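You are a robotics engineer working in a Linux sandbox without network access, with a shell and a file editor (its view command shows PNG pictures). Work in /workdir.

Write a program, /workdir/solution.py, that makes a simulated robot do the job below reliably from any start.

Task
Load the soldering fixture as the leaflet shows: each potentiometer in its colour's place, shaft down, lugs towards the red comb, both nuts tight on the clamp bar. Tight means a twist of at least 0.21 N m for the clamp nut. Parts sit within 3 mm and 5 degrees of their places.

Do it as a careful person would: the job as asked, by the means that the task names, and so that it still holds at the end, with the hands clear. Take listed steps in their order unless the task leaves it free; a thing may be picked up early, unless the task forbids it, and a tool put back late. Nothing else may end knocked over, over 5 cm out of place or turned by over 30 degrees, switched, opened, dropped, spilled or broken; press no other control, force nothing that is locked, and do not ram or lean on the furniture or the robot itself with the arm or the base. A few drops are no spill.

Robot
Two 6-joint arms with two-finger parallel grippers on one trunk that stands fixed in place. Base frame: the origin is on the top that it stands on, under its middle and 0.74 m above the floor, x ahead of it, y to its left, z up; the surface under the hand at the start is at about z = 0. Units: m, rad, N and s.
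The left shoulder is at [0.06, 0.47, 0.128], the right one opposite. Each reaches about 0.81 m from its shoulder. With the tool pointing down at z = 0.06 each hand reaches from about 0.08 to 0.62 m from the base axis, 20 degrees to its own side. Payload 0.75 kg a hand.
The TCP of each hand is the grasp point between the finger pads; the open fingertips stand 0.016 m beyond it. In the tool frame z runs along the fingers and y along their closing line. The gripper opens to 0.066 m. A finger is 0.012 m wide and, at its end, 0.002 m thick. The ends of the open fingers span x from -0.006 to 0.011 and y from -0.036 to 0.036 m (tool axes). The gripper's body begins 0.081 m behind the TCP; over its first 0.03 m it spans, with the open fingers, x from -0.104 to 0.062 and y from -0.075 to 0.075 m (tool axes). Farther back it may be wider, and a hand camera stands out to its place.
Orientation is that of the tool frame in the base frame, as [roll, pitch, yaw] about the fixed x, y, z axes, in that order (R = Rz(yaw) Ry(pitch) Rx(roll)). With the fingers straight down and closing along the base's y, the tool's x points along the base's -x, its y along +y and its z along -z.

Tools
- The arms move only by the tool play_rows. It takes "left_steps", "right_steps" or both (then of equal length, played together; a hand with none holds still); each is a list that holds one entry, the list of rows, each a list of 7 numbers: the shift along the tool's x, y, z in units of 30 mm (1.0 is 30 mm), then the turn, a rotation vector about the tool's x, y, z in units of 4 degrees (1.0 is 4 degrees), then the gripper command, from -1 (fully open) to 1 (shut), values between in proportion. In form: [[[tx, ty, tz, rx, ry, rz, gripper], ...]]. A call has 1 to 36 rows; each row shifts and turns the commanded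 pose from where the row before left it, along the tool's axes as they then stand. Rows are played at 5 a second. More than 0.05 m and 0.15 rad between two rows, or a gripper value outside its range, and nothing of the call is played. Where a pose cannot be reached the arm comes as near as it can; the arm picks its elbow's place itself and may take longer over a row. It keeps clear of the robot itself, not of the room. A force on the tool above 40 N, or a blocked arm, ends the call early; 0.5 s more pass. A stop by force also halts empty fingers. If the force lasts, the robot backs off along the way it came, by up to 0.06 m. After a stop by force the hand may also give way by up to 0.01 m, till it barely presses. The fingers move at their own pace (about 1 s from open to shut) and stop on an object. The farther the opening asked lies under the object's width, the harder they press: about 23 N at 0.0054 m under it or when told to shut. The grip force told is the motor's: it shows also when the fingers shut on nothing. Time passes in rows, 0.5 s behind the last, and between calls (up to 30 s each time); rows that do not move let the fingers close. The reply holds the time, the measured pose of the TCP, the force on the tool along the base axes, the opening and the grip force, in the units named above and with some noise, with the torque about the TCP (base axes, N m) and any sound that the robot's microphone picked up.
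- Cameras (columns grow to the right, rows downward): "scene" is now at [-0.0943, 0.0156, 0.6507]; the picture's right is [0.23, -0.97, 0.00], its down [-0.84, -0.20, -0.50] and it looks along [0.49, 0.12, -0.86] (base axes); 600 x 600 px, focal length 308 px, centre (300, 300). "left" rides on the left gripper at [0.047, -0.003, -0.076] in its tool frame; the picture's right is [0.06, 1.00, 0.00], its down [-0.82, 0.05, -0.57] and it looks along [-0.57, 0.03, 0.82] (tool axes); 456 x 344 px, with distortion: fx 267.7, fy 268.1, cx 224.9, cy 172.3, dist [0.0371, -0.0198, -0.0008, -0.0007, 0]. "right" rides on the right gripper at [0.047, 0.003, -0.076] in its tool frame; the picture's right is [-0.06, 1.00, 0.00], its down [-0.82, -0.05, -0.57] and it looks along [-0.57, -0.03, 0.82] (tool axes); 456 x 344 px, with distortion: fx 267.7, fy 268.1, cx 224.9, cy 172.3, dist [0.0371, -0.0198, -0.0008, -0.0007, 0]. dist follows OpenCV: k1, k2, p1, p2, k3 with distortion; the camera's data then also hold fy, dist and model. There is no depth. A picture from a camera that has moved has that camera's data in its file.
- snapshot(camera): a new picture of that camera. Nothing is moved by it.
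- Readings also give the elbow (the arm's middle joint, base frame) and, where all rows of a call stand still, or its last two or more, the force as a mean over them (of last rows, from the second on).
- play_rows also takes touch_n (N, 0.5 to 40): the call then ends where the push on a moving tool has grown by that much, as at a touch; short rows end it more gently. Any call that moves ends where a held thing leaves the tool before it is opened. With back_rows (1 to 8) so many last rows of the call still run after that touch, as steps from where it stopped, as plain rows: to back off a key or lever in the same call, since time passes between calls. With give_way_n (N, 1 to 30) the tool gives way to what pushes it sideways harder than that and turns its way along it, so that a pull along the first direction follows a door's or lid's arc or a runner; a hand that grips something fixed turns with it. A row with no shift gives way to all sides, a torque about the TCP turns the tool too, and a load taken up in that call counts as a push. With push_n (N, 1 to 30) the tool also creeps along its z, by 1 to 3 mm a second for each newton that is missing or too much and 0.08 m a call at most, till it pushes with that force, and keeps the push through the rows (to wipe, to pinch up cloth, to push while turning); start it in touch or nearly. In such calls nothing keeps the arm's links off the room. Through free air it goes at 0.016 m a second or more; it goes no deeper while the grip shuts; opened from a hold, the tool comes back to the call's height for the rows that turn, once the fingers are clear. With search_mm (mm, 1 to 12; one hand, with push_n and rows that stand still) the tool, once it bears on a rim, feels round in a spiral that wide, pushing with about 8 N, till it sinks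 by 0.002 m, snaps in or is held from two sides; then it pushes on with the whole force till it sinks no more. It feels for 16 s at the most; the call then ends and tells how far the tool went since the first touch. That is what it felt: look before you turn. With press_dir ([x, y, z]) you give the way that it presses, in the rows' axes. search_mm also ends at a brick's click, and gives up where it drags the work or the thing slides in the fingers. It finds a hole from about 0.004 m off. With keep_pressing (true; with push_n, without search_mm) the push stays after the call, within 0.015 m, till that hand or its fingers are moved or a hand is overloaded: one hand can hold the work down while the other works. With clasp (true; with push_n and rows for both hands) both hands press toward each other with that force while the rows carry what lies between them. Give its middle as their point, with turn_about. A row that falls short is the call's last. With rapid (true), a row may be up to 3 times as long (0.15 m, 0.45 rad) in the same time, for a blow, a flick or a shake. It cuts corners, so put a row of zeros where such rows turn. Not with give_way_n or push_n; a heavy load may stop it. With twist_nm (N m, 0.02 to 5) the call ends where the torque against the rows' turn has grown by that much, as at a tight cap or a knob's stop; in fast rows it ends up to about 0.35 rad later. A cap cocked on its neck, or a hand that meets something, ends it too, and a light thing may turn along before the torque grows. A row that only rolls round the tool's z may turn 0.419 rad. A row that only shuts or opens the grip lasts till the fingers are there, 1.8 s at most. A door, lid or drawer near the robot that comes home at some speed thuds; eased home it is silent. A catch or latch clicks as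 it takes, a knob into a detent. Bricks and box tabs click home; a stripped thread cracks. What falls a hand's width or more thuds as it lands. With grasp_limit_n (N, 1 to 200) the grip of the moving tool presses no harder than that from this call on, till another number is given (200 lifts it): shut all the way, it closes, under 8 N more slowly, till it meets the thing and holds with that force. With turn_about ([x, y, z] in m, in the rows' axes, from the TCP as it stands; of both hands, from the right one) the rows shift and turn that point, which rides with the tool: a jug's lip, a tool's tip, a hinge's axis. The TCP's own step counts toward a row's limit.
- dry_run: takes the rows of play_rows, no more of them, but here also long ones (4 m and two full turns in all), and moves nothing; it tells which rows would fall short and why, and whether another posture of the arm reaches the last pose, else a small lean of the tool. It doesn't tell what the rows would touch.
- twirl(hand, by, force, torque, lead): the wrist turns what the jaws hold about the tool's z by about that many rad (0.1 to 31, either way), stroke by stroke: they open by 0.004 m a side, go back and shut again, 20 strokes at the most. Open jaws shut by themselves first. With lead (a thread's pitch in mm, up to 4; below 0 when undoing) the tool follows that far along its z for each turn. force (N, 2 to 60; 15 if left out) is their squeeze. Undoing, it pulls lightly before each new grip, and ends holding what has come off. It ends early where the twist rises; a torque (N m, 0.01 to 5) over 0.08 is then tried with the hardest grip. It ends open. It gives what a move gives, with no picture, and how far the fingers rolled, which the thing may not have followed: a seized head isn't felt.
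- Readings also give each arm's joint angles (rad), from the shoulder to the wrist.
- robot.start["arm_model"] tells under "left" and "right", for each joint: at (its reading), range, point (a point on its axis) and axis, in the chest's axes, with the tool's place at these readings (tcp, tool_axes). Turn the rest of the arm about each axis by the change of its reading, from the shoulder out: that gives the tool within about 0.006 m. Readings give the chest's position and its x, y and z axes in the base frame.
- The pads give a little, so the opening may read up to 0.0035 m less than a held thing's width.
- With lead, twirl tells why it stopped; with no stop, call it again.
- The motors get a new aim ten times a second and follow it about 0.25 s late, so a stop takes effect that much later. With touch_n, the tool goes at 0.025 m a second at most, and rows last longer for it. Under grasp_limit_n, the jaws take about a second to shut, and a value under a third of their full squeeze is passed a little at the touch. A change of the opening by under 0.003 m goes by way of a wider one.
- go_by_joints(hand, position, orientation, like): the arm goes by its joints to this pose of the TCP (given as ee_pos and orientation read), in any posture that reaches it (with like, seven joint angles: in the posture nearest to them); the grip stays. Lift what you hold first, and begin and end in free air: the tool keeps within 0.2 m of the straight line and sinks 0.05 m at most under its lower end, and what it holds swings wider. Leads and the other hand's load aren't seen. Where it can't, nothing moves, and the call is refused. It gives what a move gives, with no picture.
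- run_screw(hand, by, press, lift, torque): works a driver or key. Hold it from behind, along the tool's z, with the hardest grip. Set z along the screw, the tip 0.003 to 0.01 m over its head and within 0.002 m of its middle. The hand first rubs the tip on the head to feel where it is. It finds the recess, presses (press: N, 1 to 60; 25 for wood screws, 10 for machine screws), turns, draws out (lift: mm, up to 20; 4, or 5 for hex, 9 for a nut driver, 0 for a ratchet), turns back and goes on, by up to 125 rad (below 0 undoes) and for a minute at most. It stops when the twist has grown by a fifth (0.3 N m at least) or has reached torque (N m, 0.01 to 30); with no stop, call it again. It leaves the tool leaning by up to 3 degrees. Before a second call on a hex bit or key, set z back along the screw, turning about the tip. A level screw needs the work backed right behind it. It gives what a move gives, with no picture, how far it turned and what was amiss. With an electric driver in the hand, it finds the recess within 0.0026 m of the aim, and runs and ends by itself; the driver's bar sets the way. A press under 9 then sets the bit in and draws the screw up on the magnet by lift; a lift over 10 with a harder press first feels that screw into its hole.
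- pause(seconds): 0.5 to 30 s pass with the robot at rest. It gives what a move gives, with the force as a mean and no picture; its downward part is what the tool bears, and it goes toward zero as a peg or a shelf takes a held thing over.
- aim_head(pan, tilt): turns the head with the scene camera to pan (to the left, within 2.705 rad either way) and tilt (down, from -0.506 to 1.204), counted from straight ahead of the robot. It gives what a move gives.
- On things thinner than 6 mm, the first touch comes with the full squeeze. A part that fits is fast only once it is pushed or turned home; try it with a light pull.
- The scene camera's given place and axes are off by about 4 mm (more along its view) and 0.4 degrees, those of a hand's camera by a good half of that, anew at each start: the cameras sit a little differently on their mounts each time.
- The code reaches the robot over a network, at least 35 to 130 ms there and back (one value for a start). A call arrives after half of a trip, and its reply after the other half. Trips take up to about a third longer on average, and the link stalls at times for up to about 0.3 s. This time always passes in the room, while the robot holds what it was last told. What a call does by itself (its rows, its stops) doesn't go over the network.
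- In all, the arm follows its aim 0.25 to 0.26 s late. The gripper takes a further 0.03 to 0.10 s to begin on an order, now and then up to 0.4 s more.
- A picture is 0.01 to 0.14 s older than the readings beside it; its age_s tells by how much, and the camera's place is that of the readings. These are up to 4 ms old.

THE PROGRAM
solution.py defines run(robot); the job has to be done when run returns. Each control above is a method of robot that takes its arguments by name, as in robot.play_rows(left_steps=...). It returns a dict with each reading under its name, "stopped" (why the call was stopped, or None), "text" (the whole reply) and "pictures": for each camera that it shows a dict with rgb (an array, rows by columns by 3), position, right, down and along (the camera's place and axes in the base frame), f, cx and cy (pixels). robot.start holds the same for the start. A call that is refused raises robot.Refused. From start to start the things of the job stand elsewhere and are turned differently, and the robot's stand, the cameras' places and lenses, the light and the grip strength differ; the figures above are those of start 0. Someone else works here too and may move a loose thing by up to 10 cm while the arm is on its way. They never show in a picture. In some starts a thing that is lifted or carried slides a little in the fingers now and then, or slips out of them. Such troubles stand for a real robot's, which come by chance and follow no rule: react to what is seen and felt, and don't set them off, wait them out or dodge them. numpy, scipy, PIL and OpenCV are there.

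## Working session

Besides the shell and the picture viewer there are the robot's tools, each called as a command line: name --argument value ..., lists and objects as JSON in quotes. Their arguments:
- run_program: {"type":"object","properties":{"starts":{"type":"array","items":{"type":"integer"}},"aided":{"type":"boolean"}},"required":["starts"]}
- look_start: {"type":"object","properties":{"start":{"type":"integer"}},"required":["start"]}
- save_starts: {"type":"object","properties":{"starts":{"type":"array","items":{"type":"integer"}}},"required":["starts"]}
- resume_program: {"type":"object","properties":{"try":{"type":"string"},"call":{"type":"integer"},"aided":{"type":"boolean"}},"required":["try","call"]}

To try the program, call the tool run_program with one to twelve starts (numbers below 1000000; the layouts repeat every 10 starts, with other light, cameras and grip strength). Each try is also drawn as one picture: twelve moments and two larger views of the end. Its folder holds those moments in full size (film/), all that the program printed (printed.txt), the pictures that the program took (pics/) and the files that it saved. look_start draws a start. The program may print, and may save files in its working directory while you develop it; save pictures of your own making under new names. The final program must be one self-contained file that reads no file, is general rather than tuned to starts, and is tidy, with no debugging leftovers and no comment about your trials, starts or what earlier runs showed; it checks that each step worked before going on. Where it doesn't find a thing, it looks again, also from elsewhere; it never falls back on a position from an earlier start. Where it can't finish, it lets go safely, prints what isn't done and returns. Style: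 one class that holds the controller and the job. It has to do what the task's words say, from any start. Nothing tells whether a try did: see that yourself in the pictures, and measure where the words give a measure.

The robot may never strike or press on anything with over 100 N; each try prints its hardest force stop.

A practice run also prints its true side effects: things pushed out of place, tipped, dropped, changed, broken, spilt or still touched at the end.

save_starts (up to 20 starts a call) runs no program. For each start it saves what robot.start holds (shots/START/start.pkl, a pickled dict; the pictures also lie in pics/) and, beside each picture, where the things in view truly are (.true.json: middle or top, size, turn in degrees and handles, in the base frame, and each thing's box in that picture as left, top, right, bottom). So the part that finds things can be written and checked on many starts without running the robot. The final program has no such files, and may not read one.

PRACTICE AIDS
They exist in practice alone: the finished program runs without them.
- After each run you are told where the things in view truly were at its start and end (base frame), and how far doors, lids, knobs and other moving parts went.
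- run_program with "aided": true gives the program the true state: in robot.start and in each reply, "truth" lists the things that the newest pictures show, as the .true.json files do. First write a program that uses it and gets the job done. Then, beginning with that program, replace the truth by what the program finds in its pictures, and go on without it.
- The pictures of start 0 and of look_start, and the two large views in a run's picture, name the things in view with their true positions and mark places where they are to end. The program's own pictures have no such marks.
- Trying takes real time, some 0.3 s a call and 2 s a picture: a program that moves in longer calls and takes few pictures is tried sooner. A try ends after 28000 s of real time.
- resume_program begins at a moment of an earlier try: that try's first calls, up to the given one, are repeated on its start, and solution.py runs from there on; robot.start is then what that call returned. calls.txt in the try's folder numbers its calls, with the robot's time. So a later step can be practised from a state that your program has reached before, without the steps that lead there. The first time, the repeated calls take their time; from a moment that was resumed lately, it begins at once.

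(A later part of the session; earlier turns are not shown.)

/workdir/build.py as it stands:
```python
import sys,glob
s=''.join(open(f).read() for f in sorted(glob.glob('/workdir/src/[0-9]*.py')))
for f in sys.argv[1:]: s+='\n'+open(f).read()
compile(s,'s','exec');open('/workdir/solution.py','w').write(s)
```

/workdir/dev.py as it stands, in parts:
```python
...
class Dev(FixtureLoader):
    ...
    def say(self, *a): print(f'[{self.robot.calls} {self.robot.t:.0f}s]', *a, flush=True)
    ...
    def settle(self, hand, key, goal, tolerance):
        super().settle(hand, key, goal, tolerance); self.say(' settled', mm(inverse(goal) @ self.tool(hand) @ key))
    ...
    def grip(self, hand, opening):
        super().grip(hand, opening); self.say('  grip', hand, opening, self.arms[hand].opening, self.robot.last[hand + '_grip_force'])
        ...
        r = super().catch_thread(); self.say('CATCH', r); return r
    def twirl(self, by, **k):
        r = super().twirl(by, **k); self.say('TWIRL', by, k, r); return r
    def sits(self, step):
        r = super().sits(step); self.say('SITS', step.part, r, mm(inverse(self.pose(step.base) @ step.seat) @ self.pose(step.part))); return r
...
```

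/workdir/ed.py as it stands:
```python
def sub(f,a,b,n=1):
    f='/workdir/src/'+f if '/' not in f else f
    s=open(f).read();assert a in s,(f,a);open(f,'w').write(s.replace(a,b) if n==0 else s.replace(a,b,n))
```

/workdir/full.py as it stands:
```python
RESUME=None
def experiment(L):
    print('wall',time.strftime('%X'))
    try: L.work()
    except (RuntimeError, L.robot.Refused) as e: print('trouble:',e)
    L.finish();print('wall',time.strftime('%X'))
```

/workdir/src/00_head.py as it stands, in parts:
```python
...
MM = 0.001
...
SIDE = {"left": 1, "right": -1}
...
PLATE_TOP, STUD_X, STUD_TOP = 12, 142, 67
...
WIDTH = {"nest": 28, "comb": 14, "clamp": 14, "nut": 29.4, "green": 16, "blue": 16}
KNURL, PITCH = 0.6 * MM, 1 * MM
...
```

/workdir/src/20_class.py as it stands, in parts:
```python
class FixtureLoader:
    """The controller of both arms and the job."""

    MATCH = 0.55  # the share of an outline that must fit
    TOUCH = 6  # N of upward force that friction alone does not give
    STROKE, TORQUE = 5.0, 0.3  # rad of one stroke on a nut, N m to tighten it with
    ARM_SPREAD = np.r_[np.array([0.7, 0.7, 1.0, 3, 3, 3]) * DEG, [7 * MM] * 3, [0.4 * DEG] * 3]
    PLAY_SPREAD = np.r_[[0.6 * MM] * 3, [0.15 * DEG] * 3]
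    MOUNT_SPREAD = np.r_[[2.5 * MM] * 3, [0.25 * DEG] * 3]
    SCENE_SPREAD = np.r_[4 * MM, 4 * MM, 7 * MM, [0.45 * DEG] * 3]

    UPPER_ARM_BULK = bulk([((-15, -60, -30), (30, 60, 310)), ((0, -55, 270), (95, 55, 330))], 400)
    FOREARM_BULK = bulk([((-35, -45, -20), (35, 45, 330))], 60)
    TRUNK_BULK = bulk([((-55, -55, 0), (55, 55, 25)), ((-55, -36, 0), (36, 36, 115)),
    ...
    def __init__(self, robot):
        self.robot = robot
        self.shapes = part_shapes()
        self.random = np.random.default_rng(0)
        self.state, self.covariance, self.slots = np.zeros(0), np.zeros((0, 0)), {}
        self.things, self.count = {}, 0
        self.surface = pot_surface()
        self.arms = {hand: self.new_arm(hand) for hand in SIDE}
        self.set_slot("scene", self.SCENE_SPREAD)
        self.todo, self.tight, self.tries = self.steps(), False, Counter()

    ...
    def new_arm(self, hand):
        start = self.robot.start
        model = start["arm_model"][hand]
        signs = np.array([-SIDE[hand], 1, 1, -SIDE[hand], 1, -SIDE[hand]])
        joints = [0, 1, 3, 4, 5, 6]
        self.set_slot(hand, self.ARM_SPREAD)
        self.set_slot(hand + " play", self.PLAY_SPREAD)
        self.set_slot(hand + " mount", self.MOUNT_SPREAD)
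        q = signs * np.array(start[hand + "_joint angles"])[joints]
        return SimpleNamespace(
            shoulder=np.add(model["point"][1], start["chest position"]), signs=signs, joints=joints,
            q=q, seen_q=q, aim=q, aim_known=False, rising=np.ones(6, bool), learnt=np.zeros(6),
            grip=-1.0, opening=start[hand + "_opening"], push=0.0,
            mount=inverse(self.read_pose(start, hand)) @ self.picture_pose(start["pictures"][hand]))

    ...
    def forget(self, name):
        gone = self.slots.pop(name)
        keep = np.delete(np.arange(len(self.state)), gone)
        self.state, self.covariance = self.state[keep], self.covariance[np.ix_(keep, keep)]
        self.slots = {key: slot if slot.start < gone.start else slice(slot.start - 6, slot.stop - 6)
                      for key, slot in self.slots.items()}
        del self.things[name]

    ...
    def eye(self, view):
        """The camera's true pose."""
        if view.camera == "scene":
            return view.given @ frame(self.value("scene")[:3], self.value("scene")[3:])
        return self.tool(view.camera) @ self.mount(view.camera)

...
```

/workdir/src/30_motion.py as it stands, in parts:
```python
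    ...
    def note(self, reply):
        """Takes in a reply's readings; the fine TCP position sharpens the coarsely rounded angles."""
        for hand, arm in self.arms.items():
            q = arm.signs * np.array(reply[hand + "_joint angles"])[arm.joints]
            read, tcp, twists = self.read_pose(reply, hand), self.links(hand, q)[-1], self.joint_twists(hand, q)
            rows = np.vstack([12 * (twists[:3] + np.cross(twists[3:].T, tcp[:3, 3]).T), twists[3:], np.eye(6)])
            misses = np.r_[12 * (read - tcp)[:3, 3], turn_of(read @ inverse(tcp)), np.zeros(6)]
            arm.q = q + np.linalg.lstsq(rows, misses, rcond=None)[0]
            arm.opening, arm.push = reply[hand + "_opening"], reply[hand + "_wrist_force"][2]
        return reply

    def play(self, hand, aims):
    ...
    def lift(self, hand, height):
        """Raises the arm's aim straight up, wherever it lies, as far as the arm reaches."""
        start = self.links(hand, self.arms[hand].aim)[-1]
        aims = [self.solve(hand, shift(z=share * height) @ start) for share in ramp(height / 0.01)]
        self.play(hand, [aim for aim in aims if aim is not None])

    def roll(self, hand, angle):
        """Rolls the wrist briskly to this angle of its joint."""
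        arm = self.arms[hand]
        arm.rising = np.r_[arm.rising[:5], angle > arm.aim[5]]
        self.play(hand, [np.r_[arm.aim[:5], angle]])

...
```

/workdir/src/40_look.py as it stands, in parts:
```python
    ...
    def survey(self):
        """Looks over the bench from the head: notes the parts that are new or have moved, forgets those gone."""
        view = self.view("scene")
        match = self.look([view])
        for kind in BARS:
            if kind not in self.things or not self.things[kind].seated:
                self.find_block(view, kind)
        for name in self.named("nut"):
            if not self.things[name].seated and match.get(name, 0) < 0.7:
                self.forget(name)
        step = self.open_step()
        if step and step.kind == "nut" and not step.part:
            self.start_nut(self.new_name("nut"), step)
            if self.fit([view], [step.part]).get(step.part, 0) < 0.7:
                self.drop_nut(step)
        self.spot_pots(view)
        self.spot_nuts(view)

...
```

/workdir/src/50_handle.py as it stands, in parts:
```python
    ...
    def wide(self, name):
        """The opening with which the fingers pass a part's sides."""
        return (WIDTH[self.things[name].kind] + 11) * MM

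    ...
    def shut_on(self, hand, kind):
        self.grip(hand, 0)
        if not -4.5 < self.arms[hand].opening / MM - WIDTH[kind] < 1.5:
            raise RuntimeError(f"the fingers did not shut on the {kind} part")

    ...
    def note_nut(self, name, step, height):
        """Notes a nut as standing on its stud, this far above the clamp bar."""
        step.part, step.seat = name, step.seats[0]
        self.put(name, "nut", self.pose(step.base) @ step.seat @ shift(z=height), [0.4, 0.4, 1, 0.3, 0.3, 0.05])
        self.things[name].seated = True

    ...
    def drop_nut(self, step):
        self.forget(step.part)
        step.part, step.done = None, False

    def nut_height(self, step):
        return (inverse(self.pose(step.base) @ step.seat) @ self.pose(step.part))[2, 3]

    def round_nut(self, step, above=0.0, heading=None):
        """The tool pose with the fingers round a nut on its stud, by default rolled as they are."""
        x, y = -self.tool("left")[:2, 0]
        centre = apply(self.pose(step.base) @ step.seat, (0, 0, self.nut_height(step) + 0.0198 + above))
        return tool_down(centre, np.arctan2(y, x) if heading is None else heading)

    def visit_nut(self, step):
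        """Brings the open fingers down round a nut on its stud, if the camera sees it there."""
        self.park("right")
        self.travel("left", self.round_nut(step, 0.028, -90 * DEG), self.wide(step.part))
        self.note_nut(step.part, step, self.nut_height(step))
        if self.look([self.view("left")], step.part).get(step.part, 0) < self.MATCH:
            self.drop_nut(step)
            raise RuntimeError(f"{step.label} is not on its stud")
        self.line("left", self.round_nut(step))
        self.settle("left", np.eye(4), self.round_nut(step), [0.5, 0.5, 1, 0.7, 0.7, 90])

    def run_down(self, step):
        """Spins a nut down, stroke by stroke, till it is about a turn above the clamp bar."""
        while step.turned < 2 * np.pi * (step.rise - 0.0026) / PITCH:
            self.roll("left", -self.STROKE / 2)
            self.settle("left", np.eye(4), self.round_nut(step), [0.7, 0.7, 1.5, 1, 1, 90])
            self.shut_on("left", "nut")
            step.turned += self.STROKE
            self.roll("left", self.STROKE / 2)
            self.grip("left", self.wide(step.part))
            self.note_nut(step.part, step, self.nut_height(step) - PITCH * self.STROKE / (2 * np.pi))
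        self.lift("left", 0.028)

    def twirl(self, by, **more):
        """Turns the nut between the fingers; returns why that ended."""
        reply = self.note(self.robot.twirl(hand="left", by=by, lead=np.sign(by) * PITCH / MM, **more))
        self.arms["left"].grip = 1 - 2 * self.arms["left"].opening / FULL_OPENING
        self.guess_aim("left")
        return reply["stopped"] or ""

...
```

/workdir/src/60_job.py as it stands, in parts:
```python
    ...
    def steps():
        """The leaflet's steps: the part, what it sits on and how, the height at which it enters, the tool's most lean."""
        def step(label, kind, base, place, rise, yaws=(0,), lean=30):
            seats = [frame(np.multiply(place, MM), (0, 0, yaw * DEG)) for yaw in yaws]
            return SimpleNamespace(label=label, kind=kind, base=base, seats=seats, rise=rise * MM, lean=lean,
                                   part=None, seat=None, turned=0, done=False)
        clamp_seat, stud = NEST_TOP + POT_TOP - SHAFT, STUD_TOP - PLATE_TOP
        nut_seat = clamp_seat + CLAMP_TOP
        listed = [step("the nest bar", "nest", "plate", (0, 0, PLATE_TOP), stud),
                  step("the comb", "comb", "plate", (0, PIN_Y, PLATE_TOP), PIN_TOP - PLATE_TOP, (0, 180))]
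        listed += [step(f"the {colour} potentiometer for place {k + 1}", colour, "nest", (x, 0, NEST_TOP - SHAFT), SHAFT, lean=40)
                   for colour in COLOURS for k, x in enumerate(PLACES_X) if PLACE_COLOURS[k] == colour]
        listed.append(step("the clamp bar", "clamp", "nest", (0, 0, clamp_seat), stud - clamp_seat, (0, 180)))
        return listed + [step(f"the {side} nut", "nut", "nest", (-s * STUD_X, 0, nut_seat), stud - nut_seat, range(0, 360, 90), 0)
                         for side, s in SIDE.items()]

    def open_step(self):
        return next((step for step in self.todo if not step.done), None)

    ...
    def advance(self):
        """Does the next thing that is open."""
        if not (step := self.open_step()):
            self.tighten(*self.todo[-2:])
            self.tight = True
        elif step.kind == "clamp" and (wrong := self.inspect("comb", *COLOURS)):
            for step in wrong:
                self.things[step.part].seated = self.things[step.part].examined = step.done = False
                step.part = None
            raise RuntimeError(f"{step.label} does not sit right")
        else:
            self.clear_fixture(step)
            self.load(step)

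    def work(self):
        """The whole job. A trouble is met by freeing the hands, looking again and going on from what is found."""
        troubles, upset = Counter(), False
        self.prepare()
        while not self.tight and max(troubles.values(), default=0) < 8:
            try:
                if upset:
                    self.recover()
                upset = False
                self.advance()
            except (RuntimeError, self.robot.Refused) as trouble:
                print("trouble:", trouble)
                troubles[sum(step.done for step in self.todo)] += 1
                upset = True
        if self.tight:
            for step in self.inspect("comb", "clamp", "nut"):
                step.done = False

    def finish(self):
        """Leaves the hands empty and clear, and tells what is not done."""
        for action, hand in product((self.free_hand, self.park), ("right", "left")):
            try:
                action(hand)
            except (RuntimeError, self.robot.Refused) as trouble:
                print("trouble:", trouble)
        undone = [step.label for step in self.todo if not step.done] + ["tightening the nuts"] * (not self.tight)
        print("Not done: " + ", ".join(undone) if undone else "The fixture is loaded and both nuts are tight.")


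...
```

```bash
cd /workdir && cat ed.py && python - <<'E'
from ed import sub
s=open('src/50_handle.py').read()
i=s.index('    def run_down(self, step):')
s=s[:i]+'''    def grip_nut(self, step):
        """Rolls the open fingers back for a stroke and shuts them on the nut."""
        self.roll("left", -self.STROKE / 2)
        self.settle("left", np.eye(4), self.round_nut(step), [0.7, 0.7, 1.5, 1, 1, 10])
        self.shut_on("left", "nut")

    def run_down(self, step):
        """Spins a nut down, stroke by stroke, till it is a turn or two above the clamp bar."""
        while step.turned < 2 * np.pi * (step.rise - 0.0026) / PITCH:
            self.grip_nut(step)
            step.turned += self.STROKE
            self.roll("left", self.STROKE / 2)
            self.grip("left", self.wide(step.part))
            self.note_nut(step.part, step, self.nut_height(step) - PITCH * self.STROKE / (2 * np.pi))
        self.lift("left", 0.028)

    def feel_stroke(self):
        """Turns a gripped nut in small steps. True once the wrist feels it tight, or the fingers give way to it."""
        arm = self.arms["left"]
        narrowest = arm.opening
        for angle in np.arange(arm.aim[5] + 0.22, self.STROKE / 2, 0.22):
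            self.roll("left", angle)
            narrowest = min(narrowest, arm.opening)
            if arm.twist > (self.TORQUE if arm.opening > narrowest + 0.2 * MM else 1.45 * self.TORQUE):
                return True
            if narrowest < (WIDTH["nut"] - 3.6) * MM:
                break
        return False

    def tighten(self, step):
        """Turns a nut that has been run down till it is tight on the clamp bar."""
        self.visit_nut(step)
        self.note_nut(step.part, step, 0)
        for _ in range(7):
            self.grip_nut(step)
            tight = self.feel_stroke()
            self.grip("left", self.wide(step.part))
            if tight:
                return self.lift("left", 0.028)
        raise RuntimeError(f"{step.label} does not get tight")

'''
open('src/50_handle.py','w').write(s)
sub('50_handle.py','[0.5, 0.5, 1, 0.7, 0.7, 90]','[0.5, 0.5, 1, 0.7, 0.7, 10]')
sub('50_handle.py','''        self.forget(step.part)
        step.part, step.done = None, False
''','''        """Notes that a nut is not on its stud after all."""
        self.forget(step.part)
        step.part = None
        for each in self.todo:
            each.done &= each is not step and each.kind != "twist"
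''')
sub('30_motion.py','''            arm.opening, arm.push = reply[hand + "_opening"], reply[hand + "_wrist_force"][2]
''','''            arm.opening, arm.push = reply[hand + "_opening"], reply[hand + "_wrist_force"][2]
            arm.twist = reply[hand + "_wrist_torque"][2]
''')
sub('20_class.py','push=0.0,','push=0.0, twist=0.0,')
sub('20_class.py','STROKE, TORQUE = 5.0, 0.3  # rad of one stroke on a nut, N m to tighten it with','STROKE, TORQUE = 5.0, 0.29  # rad of one stroke on a nut; N m at the wrist, friction included, that make it tight')
sub('20_class.py','self.todo, self.tight, self.tries = self.steps(), False, Counter()','self.todo, self.tries = self.steps(), Counter()')
sub('60_job.py','''        return listed + [step(f"the {side} nut", "nut", "nest", (-s * STUD_X, 0, nut_seat), stud - nut_seat, range(0, 360, 90), 0)
                         for side, s in SIDE.items()]
''','''        left, right = (step(f"the {side} nut", "nut", "nest", (-s * STUD_X, 0, nut_seat), stud - nut_seat, range(0, 360, 90), 0)
                       for side, s in SIDE.items())
        return listed + [left, right] + [SimpleNamespace(label=f"tightening {nut.label}", kind="twist", nut=nut, done=False)
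                                         for nut in (right, left, right)]
''')
sub('60_job.py','''        if not (step := self.open_step()):
            self.tighten(*self.todo[-2:])
            self.tight = True
        elif''','''        step = self.open_step()
        if step.kind == "twist":
            self.tighten(step.nut)
            step.done = True
        elif''')
sub('60_job.py','while not self.tight and max','while self.open_step() and max')
sub('60_job.py','        if self.tight:\n','        if not self.open_step():\n')
sub('60_job.py','''[step.label for step in self.todo if not step.done] + ["tightening the nuts"] * (not self.tight)''','''dict.fromkeys(step.label for step in self.todo if not step.done)''')
sub('./dev.py','''    def twirl(self, by, **k):
        r = super().twirl(by, **k); self.say('TWIRL', by, k, r); return r
''','''    def feel_stroke(self):
        n = len(self.robot.log); r = super().feel_stroke()
        self.say('STROKE', r, ' '.join('%.2f/%.1f' % (x['left_wrist_torque'][2], x['left_opening']*1e3) for _, _, x in self.robot.log[n:])); return r
''')
E
python build.py dev.py full.py; cat t7.py; time python t7.py 1 2 3 2>&1 | tail -50 | cut -c1-200
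```

```text
def sub(f,a,b,n=1):
    f='/workdir/src/'+f if '/' not in f else f
    s=open(f).read();assert a in s,(f,a);open(f,'w').write(s.replace(a,b) if n==0 else s.replace(a,b,n))
from t3 import *
import sys
def mm(T):
    t = twist_of(T); return ' '.join(f'{v:.0f}' for v in np.r_[t[:3]*1e3, t[3:]/DEG])
for i in map(int,sys.argv[1:]):
    L,v,E=setup(start(i));print('== start',i)
    T=truth(i)
    for n in L.named(*COLOURS):
        t=min((t for t in T if 'potent' in t['name']),key=lambda t:np.linalg.norm(L.pose(n)[:2,3]-t['centre'][:2]))
        L.put(n,L.things[n].kind,frame(L.pose(n)[:3,3],(0,0,t['yaw']*DEG)),[1]*6);L.things[n].examined=True
    for h in SIDE: L.arms[h].q=L.reach(h,tool_down((0.33,0.42*SIDE[h],.28),0))
    for step in L.steps():
        n=L.choose(step.kind)
        for k in range(3):
            t0=time.time()
            try: m=L.plan(n,step)
            except RuntimeError as e: print('  FAIL',n,mm(L.pose(n)),e);m=SimpleNamespace(spot=None,seat=step.seats[0]);break
            t1=time.time();goal=m.spot if m.spot is not None else L.pose(step.base)@m.seat
            h=m.hand;A=L.arms[h];q0=A.q
            q1=L.reach(h,shift(z=.028)@L.pose(n)@m.grasp.pose);r1=[len(L.route(h,q1,.066,.018) or [])]
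            A.q=q1;src=L.pose(n);L.put(n,step.kind,inverse(m.grasp.pose),[1]*6,h)
            q2=L.reach(h,shift(z=.03 if m.spot is not None else step.rise+.012)@goal@m.grasp.pose)
            for mg in(.018,.009,.004):
                r1.append(len(L.route(h,q2,WIDTH[step.kind]*MM,mg) or []))
                if r1[-1]:break
            A.q=q2 if h=='left' else q0
            print(' ',n,mm(src),h,'lean',round(lean_of(src@m.grasp.pose)/DEG),'->','seat' if m.spot is None else mm(m.spot),'roll',q1[5].round(1),q2[5].round(1),'routes',r1,round(t1-t0,1),round(time.time()-t1,1))
            L.put(n,step.kind,goal,[1]*6);L.things[n].examined=True
            if m.spot is None:break
            L.arms['left'].q=L.reach('left',tool_down((0.33,0.42,.28),0))
        L.put(n,step.kind,L.pose(step.base)@m.seat,[1]*6);L.things[n].examined=L.things[n].seated=True
== start 1
  nest 225 -41 0 0 -0 5 right lean 0 -> 134 38 0 0 0 140 roll 1.1 -1.0 routes [3, 3] 1.0 0.7
  nest 134 38 0 0 0 140 left lean 0 -> seat roll -0.7 -2.4 routes [3, 3] 0.1 0.9
  comb 317 -154 0 -0 0 -3 right lean 0 -> 146 38 0 0 0 130 roll 0.9 -0.9 routes [2, 3] 1.0 0.8
  comb 146 38 0 0 0 130 left lean 20 -> seat roll -0.4 -2.2 routes [3, 3] 0.2 0.9
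  green 4 205 172 0 0 0 -40 left lean 10 -> seat roll -0.5 1.1 routes [3, 3] 0.7 1.0
  green 3 201 244 0 0 0 -79 left lean 0 -> seat roll -1.2 -0.7 routes [3, 3] 0.7 0.8
  green 1 418 237 0 -0 -0 -93 left lean 0 -> seat roll -0.5 -0.8 routes [2, 3] 0.6 0.4
  green 2 191 316 0 0 0 99 left lean 0 -> seat roll 2.1 -1.0 routes [2, 3] 0.7 0.7
  blue 6 381 340 0 0 0 -28 left lean 0 -> seat roll 0.1 0.8 routes [2, 3] 0.7 0.6
  blue 8 148 383 0 0 0 43 left lean 20 -> seat roll 0.0 1.8 routes [3, 4] 0.5 1.3
  blue 7 288 537 0 0 0 51 left lean 0 -> seat roll 2.5 -2.5 routes [2, 4] 0.6 0.7
  blue 5 353 581 0 0 0 -82 left lean 10 -> seat roll 1.6 0.5 routes [3, 4] 0.4 0.9
  clamp 253 -106 -0 0 0 1 right lean 0 -> 146 26 0 0 0 130 roll 1.1 -0.9 routes [3, 0, 4] 0.9 2.2
  clamp 146 26 0 0 0 130 left lean 0 -> seat roll -0.5 -2.4 routes [3, 3] 0.2 1.0
  nut 9 363 134 0 -0 0 -0 left lean 0 -> seat roll -0.8 -2.1 routes [3, 3] 0.8 0.9
  nut 10 376 24 0 0 0 0 left lean 0 -> seat roll 0.6 -2.6 routes [3, 3] 0.6 0.7
Traceback (most recent call last):
  File "/workdir/t7.py", line 13, in <module>
    n=L.choose(step.kind)
  File "built.py", line 1716, in choose
    self.seek(kind)
    ~~~~~~~~~^^^^^^
  File "built.py", line 1274, in seek
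    self.park(hand)
    ~~~~~~~~~^^^^^^
  File "built.py", line 1207, in park
    self.travel(hand, pose)
    ~~~~~~~~~~~^^^^^^^^^^^^
  File "built.py", line 1189, in travel
    self.regain_aim(hand)
    ~~~~~~~~~~~~~~~^^^^^^
  File "built.py", line 1013, in regain_aim
    self.note(self.robot.go_by_joints(hand=hand, position=pose[:3, 3].tolist(), like=readings.tolist(),
              ^^^^^^^^^^^^^^^^^^^^^^^
AttributeError: 'types.SimpleNamespace' object has no attribute 'go_by_joints'
real	0m30.754s
user	0m31.343s
sys	0m0.275s
```

```bash
cd /workdir && sed -i 's/for step in L.steps():/for step in L.steps()[:13]:/' t7.py && (python t7.py 0 2 3 4 > tmp/t7a.txt 2>&1 & python t7.py 5 6 7 8 9 > tmp/t7b.txt 2>&1; wait); cat tmp/t7a.txt tmp/t7b.txt | grep -E "==|FAIL|Error|, 0|\[0|nest|comb|clamp" | cut -c1-150
```

```text
== start 0
  nest 200 -106 -0 -0 0 -4 right lean 0 -> 122 14 0 0 0 -50 roll -1.9 -0.8 routes [3, 4] 1.3 1.5
  nest 122 14 0 0 0 -50 left lean 0 -> seat roll 2.6 -2.5 routes [3, 3] 0.1 1.1
  comb 288 -278 -0 -0 0 3 right lean 0 -> 146 -46 0 0 0 -60 roll 0.6 2.4 routes [3, 4] 1.2 1.0
  comb 146 -46 0 0 0 -60 left lean 0 -> seat roll -0.4 -2.7 routes [3, 3] 0.2 0.9
  green 3 236 541 0 0 0 86 left lean 20 -> seat roll 1.4 -2.4 routes [3, 0, 3] 0.4 1.5
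  clamp 218 -197 0 -0 0 13 right lean 0 -> 122 -46 0 0 0 -70 roll 0.8 2.6 routes [2, 3] 0.9 0.6
  clamp 122 -46 0 0 0 -70 left lean 0 -> seat roll -0.2 -2.5 routes [3, 3] 0.2 1.0
== start 2
  nest 404 -123 -0 -0 -0 0 right lean 0 -> 122 38 0 0 0 90 roll 0.8 -0.1 routes [2, 3] 0.9 0.7
  nest 122 38 0 0 0 90 left lean 0 -> seat roll 0.1 -2.5 routes [3, 3] 0.1 0.9
  comb 341 -264 -0 -0 0 -10 right lean 0 -> 122 26 0 0 0 100 roll 0.8 -0.3 routes [2, 3] 0.9 0.6
  comb 122 26 0 0 0 100 left lean 10 -> seat roll -0.0 -2.7 routes [3, 3] 0.2 1.2
  green 3 197 547 0 0 0 -38 left lean 40 -> 134 62 0 -0 -0 -90 roll 0.4 0.1 routes [0, 0, 3] 1.8 1.4
  clamp 348 -180 0 0 -0 -5 right lean 0 -> 146 14 0 0 0 110 roll 0.9 -0.5 routes [2, 0, 0, 0] 0.8 3.6
  clamp 146 14 0 0 0 110 left lean 0 -> seat roll -0.2 -2.5 routes [3, 3] 0.3 1.0
== start 3
  nest 197 -88 0 0 -0 -179 right lean 0 -> 182 26 0 0 0 90 roll -1.9 -0.2 routes [3, 3] 1.0 0.9
  nest 182 26 0 0 0 90 left lean 0 -> seat roll 0.3 -2.5 routes [3, 3] 0.1 0.8
  comb 295 -242 -0 -0 0 3 right lean 0 -> 182 50 0 0 0 90 roll 0.7 -0.2 routes [2, 4] 1.1 0.9
  comb 182 50 0 0 0 90 left lean 0 -> seat roll 0.3 -2.7 routes [3, 3] 0.2 1.0
  green 1 551 415 0 0 0 24 left lean 20 -> seat roll -1.8 -0.9 routes [0, 0, 3] 0.4 1.3
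  blue 6 284 296 0 -0 -0 -148 left lean 0 -> seat roll 0.4 -0.9 routes [3, 0, 4] 0.6 1.7
  clamp 135 -174 -0 0 0 -3 right lean 0 -> 146 26 0 0 0 80 roll 1.4 0.0 routes [3, 3] 0.9 1.0
  clamp 146 26 0 0 0 80 left lean 0 -> seat roll 0.4 -2.5 routes [3, 3] 0.2 0.9
== start 4
  nest 337 -112 -0 0 0 2 right lean 0 -> 134 26 0 0 0 60 roll 0.9 0.4 routes [2, 3] 0.8 0.7
  nest 134 26 0 0 0 60 left lean 0 -> seat roll 0.7 -2.4 routes [3, 3] 0.1 0.9
  comb 304 -235 -0 -0 0 13 right lean 0 -> 110 62 0 0 0 -30 roll 0.5 2.0 routes [2, 4] 1.0 0.4
  comb 110 62 0 0 0 -30 left lean 10 -> seat roll -0.8 -2.4 routes [3, 3] 0.2 1.0
  clamp 270 -58 -0 0 0 3 left lean 10 -> seat roll 1.8 -2.3 routes [3, 3] 0.3 1.2
== start 5
  nest 319 -104 0 -0 -0 -2 right lean 0 -> 134 26 0 0 0 130 roll 1.0 -0.8 routes [2, 3] 1.2 0.4
  nest 134 26 0 0 0 130 left lean 0 -> seat roll -0.5 -2.4 routes [3, 3] 0.1 0.9
  comb 358 -237 -0 -0 -0 24 right lean 0 -> 146 -46 0 0 0 60 roll 0.2 0.3 routes [2, 4] 0.9 0.8
  comb 146 -46 0 0 0 60 left lean 0 -> seat roll 0.7 -2.6 routes [3, 3] 0.2 0.9
  clamp 328 -149 -0 0 0 1 right lean 0 -> 194 -22 0 0 0 130 roll 0.9 -1.0 routes [2, 4] 0.9 0.7
  clamp 194 -22 0 0 0 130 left lean 0 -> seat roll -0.4 -2.4 routes [3, 3] 0.2 0.9
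== start 6
  nest 306 -69 -0 0 -0 7 right lean 10 -> 134 26 0 0 0 130 roll 0.8 -0.8 routes [3, 3] 0.9 0.8
  nest 134 26 0 0 0 130 left lean 0 -> seat roll -0.5 -2.4 routes [3, 3] 0.1 1.2
  comb 285 -213 -0 -0 0 -1 right lean 0 -> 122 26 0 0 0 80 roll 0.9 0.0 routes [2, 3] 0.9 0.5
  comb 122 26 0 0 0 80 left lean 0 -> seat roll 0.3 -2.6 routes [3, 3] 0.2 1.1
  clamp 321 -137 -0 0 0 2 right lean 0 -> 122 38 0 0 0 130 roll 0.9 -0.8 routes [2, 4] 0.8 1.5
  clamp 122 38 0 0 0 130 left lean 0 -> seat roll -0.6 -2.4 routes [3, 3] 0.2 1.0
== start 7
  nest 313 -49 0 -0 -0 -6 right lean 0 -> 170 26 0 0 0 70 roll 1.1 0.1 routes [3, 3] 0.8 0.7
  nest 170 26 0 0 0 70 left lean 0 -> seat roll 0.6 -2.3 routes [3, 3] 0.1 0.9
  comb 374 -155 0 -0 0 1 right lean 0 -> 158 -10 0 0 0 70 roll 0.8 0.1 routes [2, 3] 0.9 0.8
  comb 158 -10 0 0 0 70 left lean 0 -> seat roll 0.5 -2.5 routes [3, 3] 0.2 1.3
  clamp 367 -114 -0 0 0 -2 right lean 0 -> 122 -34 0 0 0 70 roll 0.9 0.2 routes [2, 4] 0.7 0.7
  clamp 122 -34 0 0 0 70 left lean 0 -> seat roll 0.5 -2.3 routes [3, 3] 0.2 0.9
== start 8
  nest 259 -121 0 -0 -0 -2 right lean 20 -> 98 26 0 -0 -0 -100 roll -1.6 0.1 routes [3, 3] 0.8 0.9
  nest 98 26 0 -0 -0 -100 left lean 20 -> seat roll -2.7 -2.3 routes [3, 3] 0.1 1.2
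  comb 338 -231 -0 -0 0 2 right lean 0 -> 86 -94 0 -0 -0 -170 roll -2.5 1.3 routes [2, 4] 1.3 0.8
  comb 86 -94 0 -0 -0 -170 left lean 0 -> seat roll -1.7 -2.7 routes [3, 3] 0.2 0.7
  clamp 289 -177 0 0 -0 4 right lean 0 -> 110 -58 0 0 0 -80 roll 0.8 2.8 routes [2, 3] 0.7 0.6
  clamp 110 -58 0 0 0 -80 left lean 0 -> seat roll -0.1 -2.5 routes [3, 3] 0.2 1.2
== start 9
  nest 255 -94 0 -0 -0 -12 right lean 0 -> 134 26 0 0 0 130 roll 1.3 -0.8 routes [3, 3] 0.9 0.7
  nest 134 26 0 0 0 130 left lean 0 -> seat roll -0.5 -2.5 routes [3, 3] 0.1 0.8
  comb 282 -272 -0 -0 0 -2 right lean 0 -> 170 -22 0 0 0 -60 roll 0.8 2.4 routes [2, 4] 1.0 0.7
  comb 170 -22 0 0 0 -60 left lean 0 -> seat roll -0.3 -2.6 routes [3, 3] 0.2 0.7
  clamp 240 -189 -0 0 0 -8 right lean 0 -> 146 -22 0 0 0 70 roll 1.1 0.2 routes [2, 3] 0.9 0.5
  clamp 146 -22 0 0 0 70 left lean 0 -> seat roll 0.5 -2.5 routes [3, 3] 0.2 0.8
```

```bash
cd /workdir && python build.py dev.py full.py
```

```text
(no output)
```

run_program --starts '[1,4]'

```text
start 1: the program ran to its end; ended at 157 s after 86 calls; force stops 0; side effects: none; picture: runs/021_start1/film.png
truly, at the start (base frame, m): nest bar middle [0.224, -0.045, 0.013], turned 4.0 degrees; clamp bar middle [0.252, -0.11, 0.007], turned 0.0 degrees; lead comb middle [0.315, -0.159, 0.014], turned -4.0 degrees; green potentiometer middle [0.193, 0.241, 0.016], turned -79.0 degrees; green potentiometer middle [0.412, 0.235, 0.016], turned -93.0 degrees; blue potentiometer middle [0.292, 0.531, 0.016], turned 51.0 degrees; green potentiometer middle [0.197, 0.316, 0.016], turned 99.0 degrees; blue potentiometer middle [0.348, 0.576, 0.016], turned -82.0 degrees; blue potentiometer middle [0.154, 0.377, 0.016], turned 43.0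 degrees; green potentiometer middle [0.199, 0.165, 0.016], turned -40.0 degrees; blue potentiometer middle [0.377, 0.332, 0.016], turned -28.0 degrees; clamp nut middle [0.375, 0.018, 0.008], turned -26.0 degrees; clamp nut middle [0.364, 0.128, 0.008], turned 135.0 degrees; thumb nut middle [0.403, -0.418, 0.008], turned 90.0 degrees; thumb nut middle [0.338, -0.418, 0.008], turned 90.0 degrees; spacer middle [0.273, -0.418, 0.017], turned 90.0 degrees
truly, at the end (base frame, m): nest bar middle [0.299, 0.18, 0.025], turned -90.0 degrees; clamp bar middle [0.252, -0.11, 0.007], turned 0.0 degrees; lead comb middle [0.315, -0.159, 0.014], turned -4.0 degrees; green potentiometer middle [0.193, 0.241, 0.016], turned -79.0 degrees; green potentiometer middle [0.412, 0.235, 0.016], turned -93.0 degrees; blue potentiometer middle [0.292, 0.531, 0.016], turned 51.0 degrees; green potentiometer middle [0.197, 0.316, 0.016], turned 99.0 degrees; blue potentiometer middle [0.348, 0.576, 0.016], turned -82.0 degrees; blue potentiometer middle [0.154, 0.377, 0.016], turned 43.0 degrees; green potentiometer middle [0.199, 0.165, 0.016], turned -40.0 degrees; blue potentiometer middle [0.377, 0.332, 0.016], turned -28.0 degrees; clamp nut middle [0.375, 0.018, 0.008], turned -26.0 degrees; clamp nut middle [0.364, 0.128, 0.008], turned 135.0 degrees; spacer middle [0.273, -0.418, 0.017], turned 90.0 degrees; thumb nut middle [0.338, -0.418, 0.008], turned 90.0 degrees; potentiometer rack middle [0.288, 0.455, 0.012], turned -90.0 degrees
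0, 0.0], 'clamp': [254.0, -106.0, -0.0], 'green 1': [419.0, 237.0, 0.0], 'green 2': [191.0, 316.0, 0.0], 'green 3': [202.0, 244.0, 0.0], 'green 4': [205.0, 172.0, 0.0], 'blue 5': [353.0, 580.0, 0.0], 'blue 6': [381.0, 341.0, 0.0], 'blue 7': [288.0, 538.0, 0.0], 'blue 8': [149.0, 384.0, 0.0], 'nut 9': [365.0, 133.0, -0.0], 'nut 10': [377.0, 23.0, -0.0]}
[82 149s] CHECKPOINT advance 1 82
trouble: no hand can bring the comb to its place
[82 149s] CHECKPOINT recover 82
[84 153s]   fit 41 ['scene'] {'plate': 0.96, 'rack': 0.98, 'nest': 0.54, 'comb': 0.93, 'clamp': 0.96, 'nut 9': 1.0, 'nut 10': 1.0}
[84 153s]   fit 42 ['scene'] {'comb': 0.94}
[84 153s]   fit 43 ['scene'] {'clamp': 0.95}
[84 153s] SURVEY {'plate': [300.0, 185.0, 0.0], 'leaflet': [481.0, 192.0, -3.0], 'rack': [289.0, 461.0, 0.0], 'comb': [317.0, -154.0, 0.0], 'clamp': [254.0, -106.0, -0.0], 'green 1': [419.0, 237.0, 0.0], 'green 2': [191.0, 316.0, 0.0], 'green 3': [202.0, 244.0, 0.0], 'green 4': [205.0, 172.0, 0.0], 'blue 5': [353.0, 580.0, 0.0], 'blue 6': [381.0, 341.0, 0.0], 'blue 7': [288.0, 538.0, 0.0], 'blue 8': [149.0, 384.0, 0.0], 'nut 9': [365.0, 133.0, -0.0], 'nut 10': [377.0, 23.0, -0.0]}
[84 153s] CHECKPOINT advance 1 84
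trouble: no hand can bring the comb to its place
[84 153s] CHECKPOINT recover 84
[86 156s]   fit 44 ['scene'] {'plate': 0.97, 'rack': 0.99, 'nest': 0.54, 'comb': 0.92, 'clamp': 0.95, 'nut 9': 1.0, 'nut 10': 1.0}
[86 156s]   fit 45 ['scene'] {'comb': 0.93}
[86 156s]   fit 46 ['scene'] {'clamp': 0.95}
[86 156s] SURVEY {'plate': [300.0, 185.0, 0.0], 'leaflet': [481.0, 192.0, -3.0], 'rack': [289.0, 461.0, 0.0], 'comb': [317.0, -154.0, 0.0], 'clamp': [254.0, -106.0, -0.0], 'green 1': [419.0, 237.0, 0.0], 'green 2': [191.0, 316.0, 0.0], 'green 3': [202.0, 244.0, 0.0], 'green 4': [205.0, 172.0, 0.0], 'blue 5': [353.0, 580.0, 0.0], 'blue 6': [381.0, 341.0, 0.0], 'blue 7': [288.0, 538.0, 0.0], 'blue 8': [149.0, 384.0, 0.0], 'nut 9': [365.0, 133.0, -0.0], 'nut 10': [377.0, 23.0, -0.0]}
[86 156s] CHECKPOINT advance 1 86
trouble: no hand can bring the comb to its place
Not done: the comb, the green potentiometer for place 1, the green potentiometer for place 2, the green potentiometer for place 4, the green potentiometer for place 7, the blue potentiometer for place 3, the blue potentiometer for place 5, the blue potentiometer for place 6, the blue potentiometer for place 8, the clamp bar, the left nut, the right nut, tightening the right nut, tightening the left nut
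wall 20:04:38

start 4: the program ran to its end; ended at 211 s after 108 calls; force stops 0; side effects: none; picture: runs/021_start4/film.png
truly, at the start (base frame, m): nest bar middle [0.339, -0.12, 0.013], turned 2.0 degrees; clamp bar middle [0.272, -0.066, 0.007], turned 2.0 degrees; lead comb middle [0.306, -0.244, 0.014], turned 12.0 degrees; green potentiometer middle [0.344, 0.346, 0.016], turned -176.0 degrees; green potentiometer middle [0.191, 0.301, 0.016], turned 46.0 degrees; blue potentiometer middle [0.255, 0.105, 0.016], turned 8.0 degrees; green potentiometer middle [0.439, 0.493, 0.016], turned 122.0 degrees; blue potentiometer middle [0.323, 0.327, 0.016], turned -72.0 degrees; blue potentiometer middle [0.445, 0.282, 0.016], turned -66.0 degrees; green potentiometer middle [0.432, 0.229, 0.016], turned -100.0 degrees; blue potentiometer middle [0.472, 0.125, 0.016], turned -5.0 degrees; clamp nut middle [0.423, 0.097, 0.008], turned 33.0 degrees; clamp nut middle [0.17, 0.2, 0.008], turned -111.0 degrees; thumb nut middle [0.388, -0.468, 0.008], turned 90.0 degrees; spacer middle [0.323, -0.468, 0.017], turned 90.0 degrees; thumb nut middle [0.453, -0.468, 0.008], turned 90.0 degrees
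truly, at the end (base frame, m): nest bar middle [0.349, 0.129, 0.025], turned -90.0 degrees; clamp bar middle [0.272, -0.066, 0.007], turned 2.0 degrees; lead comb middle [0.306, -0.244, 0.014], turned 12.0 degrees; green potentiometer middle [0.344, 0.346, 0.016], turned -176.0 degrees; green potentiometer middle [0.191, 0.301, 0.016], turned 46.0 degrees; blue potentiometer middle [0.255, 0.105, 0.016], turned 8.0 degrees; green potentiometer middle [0.439, 0.493, 0.016], turned 122.0 degrees; blue potentiometer middle [0.323, 0.327, 0.016], turned -72.0 degrees; blue potentiometer middle [0.445, 0.282, 0.016], turned -66.0 degrees; green potentiometer middle [0.432, 0.229, 0.016], turned -100.0 degrees; blue potentiometer middle [0.472, 0.125, 0.016], turned -5.0 degrees; clamp nut middle [0.423, 0.097, 0.008], turned 33.0 degrees; clamp nut middle [0.17, 0.2, 0.008], turned -111.0 degrees; spacer middle [0.323, -0.468, 0.017], turned 90.0 degrees; dimmer board middle [0.358, -0.365, 0.029], turned 0.0 degrees; potentiometer rack middle [0.285, 0.447, 0.012], turned -70.0 degrees
lamp': [271.0, -57.0, -0.0], 'green 1': [432.0, 500.0, 0.0], 'green 2': [436.0, 236.0, 0.0], 'green 3': [326.0, 355.0, 0.0], 'green 4': [184.0, 312.0, 0.0], 'blue 5': [450.0, 293.0, 0.0], 'blue 6': [470.0, 139.0, 0.0], 'blue 7': [327.0, 341.0, 0.0], 'blue 8': [254.0, 119.0, 0.0], 'nut 9': [422.0, 106.0, 0.0], 'nut 10': [168.0, 209.0, 0.0]}
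[104 204s] CHECKPOINT advance 1 104
trouble: no hand can bring the comb to its place
[104 204s] CHECKPOINT recover 104
[106 207s]   fit 48 ['scene'] {'plate': 0.9, 'rack': 0.99, 'nest': 0.58, 'comb': 0.89, 'clamp': 0.95, 'nut 9': 1.0, 'nut 10': 1.0}
[106 207s]   fit 49 ['scene'] {'comb': 0.87}
[106 207s]   fit 50 ['scene'] {'clamp': 0.95}
[106 207s] SURVEY {'plate': [347.0, 140.0, -0.0], 'leaflet': [538.0, 144.0, -7.0], 'rack': [283.0, 457.0, 0.0], 'comb': [304.0, -235.0, 0.0], 'clamp': [271.0, -57.0, -0.0], 'green 1': [432.0, 500.0, 0.0], 'green 2': [436.0, 236.0, 0.0], 'green 3': [326.0, 355.0, 0.0], 'green 4': [184.0, 312.0, 0.0], 'blue 5': [450.0, 293.0, 0.0], 'blue 6': [470.0, 139.0, 0.0], 'blue 7': [327.0, 341.0, 0.0], 'blue 8': [254.0, 119.0, 0.0], 'nut 9': [422.0, 106.0, 0.0], 'nut 10': [168.0, 209.0, 0.0]}
[106 207s] CHECKPOINT advance 1 106
trouble: no hand can bring the comb to its place
[106 207s] CHECKPOINT recover 106
[108 211s]   fit 51 ['scene'] {'plate': 0.9, 'rack': 1.0, 'nest': 0.59, 'comb': 0.88, 'clamp': 0.96, 'nut 9': 1.0, 'nut 10': 1.0}
[108 211s]   fit 52 ['scene'] {'comb': 0.87}
[108 211s]   fit 53 ['scene'] {'clamp': 0.95}
[108 211s] SURVEY {'plate': [347.0, 140.0, -0.0], 'leaflet': [538.0, 144.0, -7.0], 'rack': [283.0, 457.0, 0.0], 'comb': [304.0, -235.0, 0.0], 'clamp': [271.0, -57.0, -0.0], 'green 1': [432.0, 500.0, 0.0], 'green 2': [436.0, 236.0, 0.0], 'green 3': [326.0, 355.0, 0.0], 'green 4': [184.0, 312.0, 0.0], 'blue 5': [450.0, 293.0, 0.0], 'blue 6': [470.0, 139.0, 0.0], 'blue 7': [327.0, 341.0, 0.0], 'blue 8': [254.0, 119.0, 0.0], 'nut 9': [422.0, 106.0, 0.0], 'nut 10': [168.0, 209.0, 0.0]}
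[108 211s] CHECKPOINT advance 1 108
trouble: no hand can bring the comb to its place
Not done: the comb, the green potentiometer for place 1, the green potentiometer for place 2, the green potentiometer for place 4, the green potentiometer for place 7, the blue potentiometer for place 3, the blue potentiometer for place 5, the blue potentiometer for place 6, the blue potentiometer for place 8, the clamp bar, the left nut, the right nut, tightening the right nut, tightening the left nut
wall 20:06:33
```

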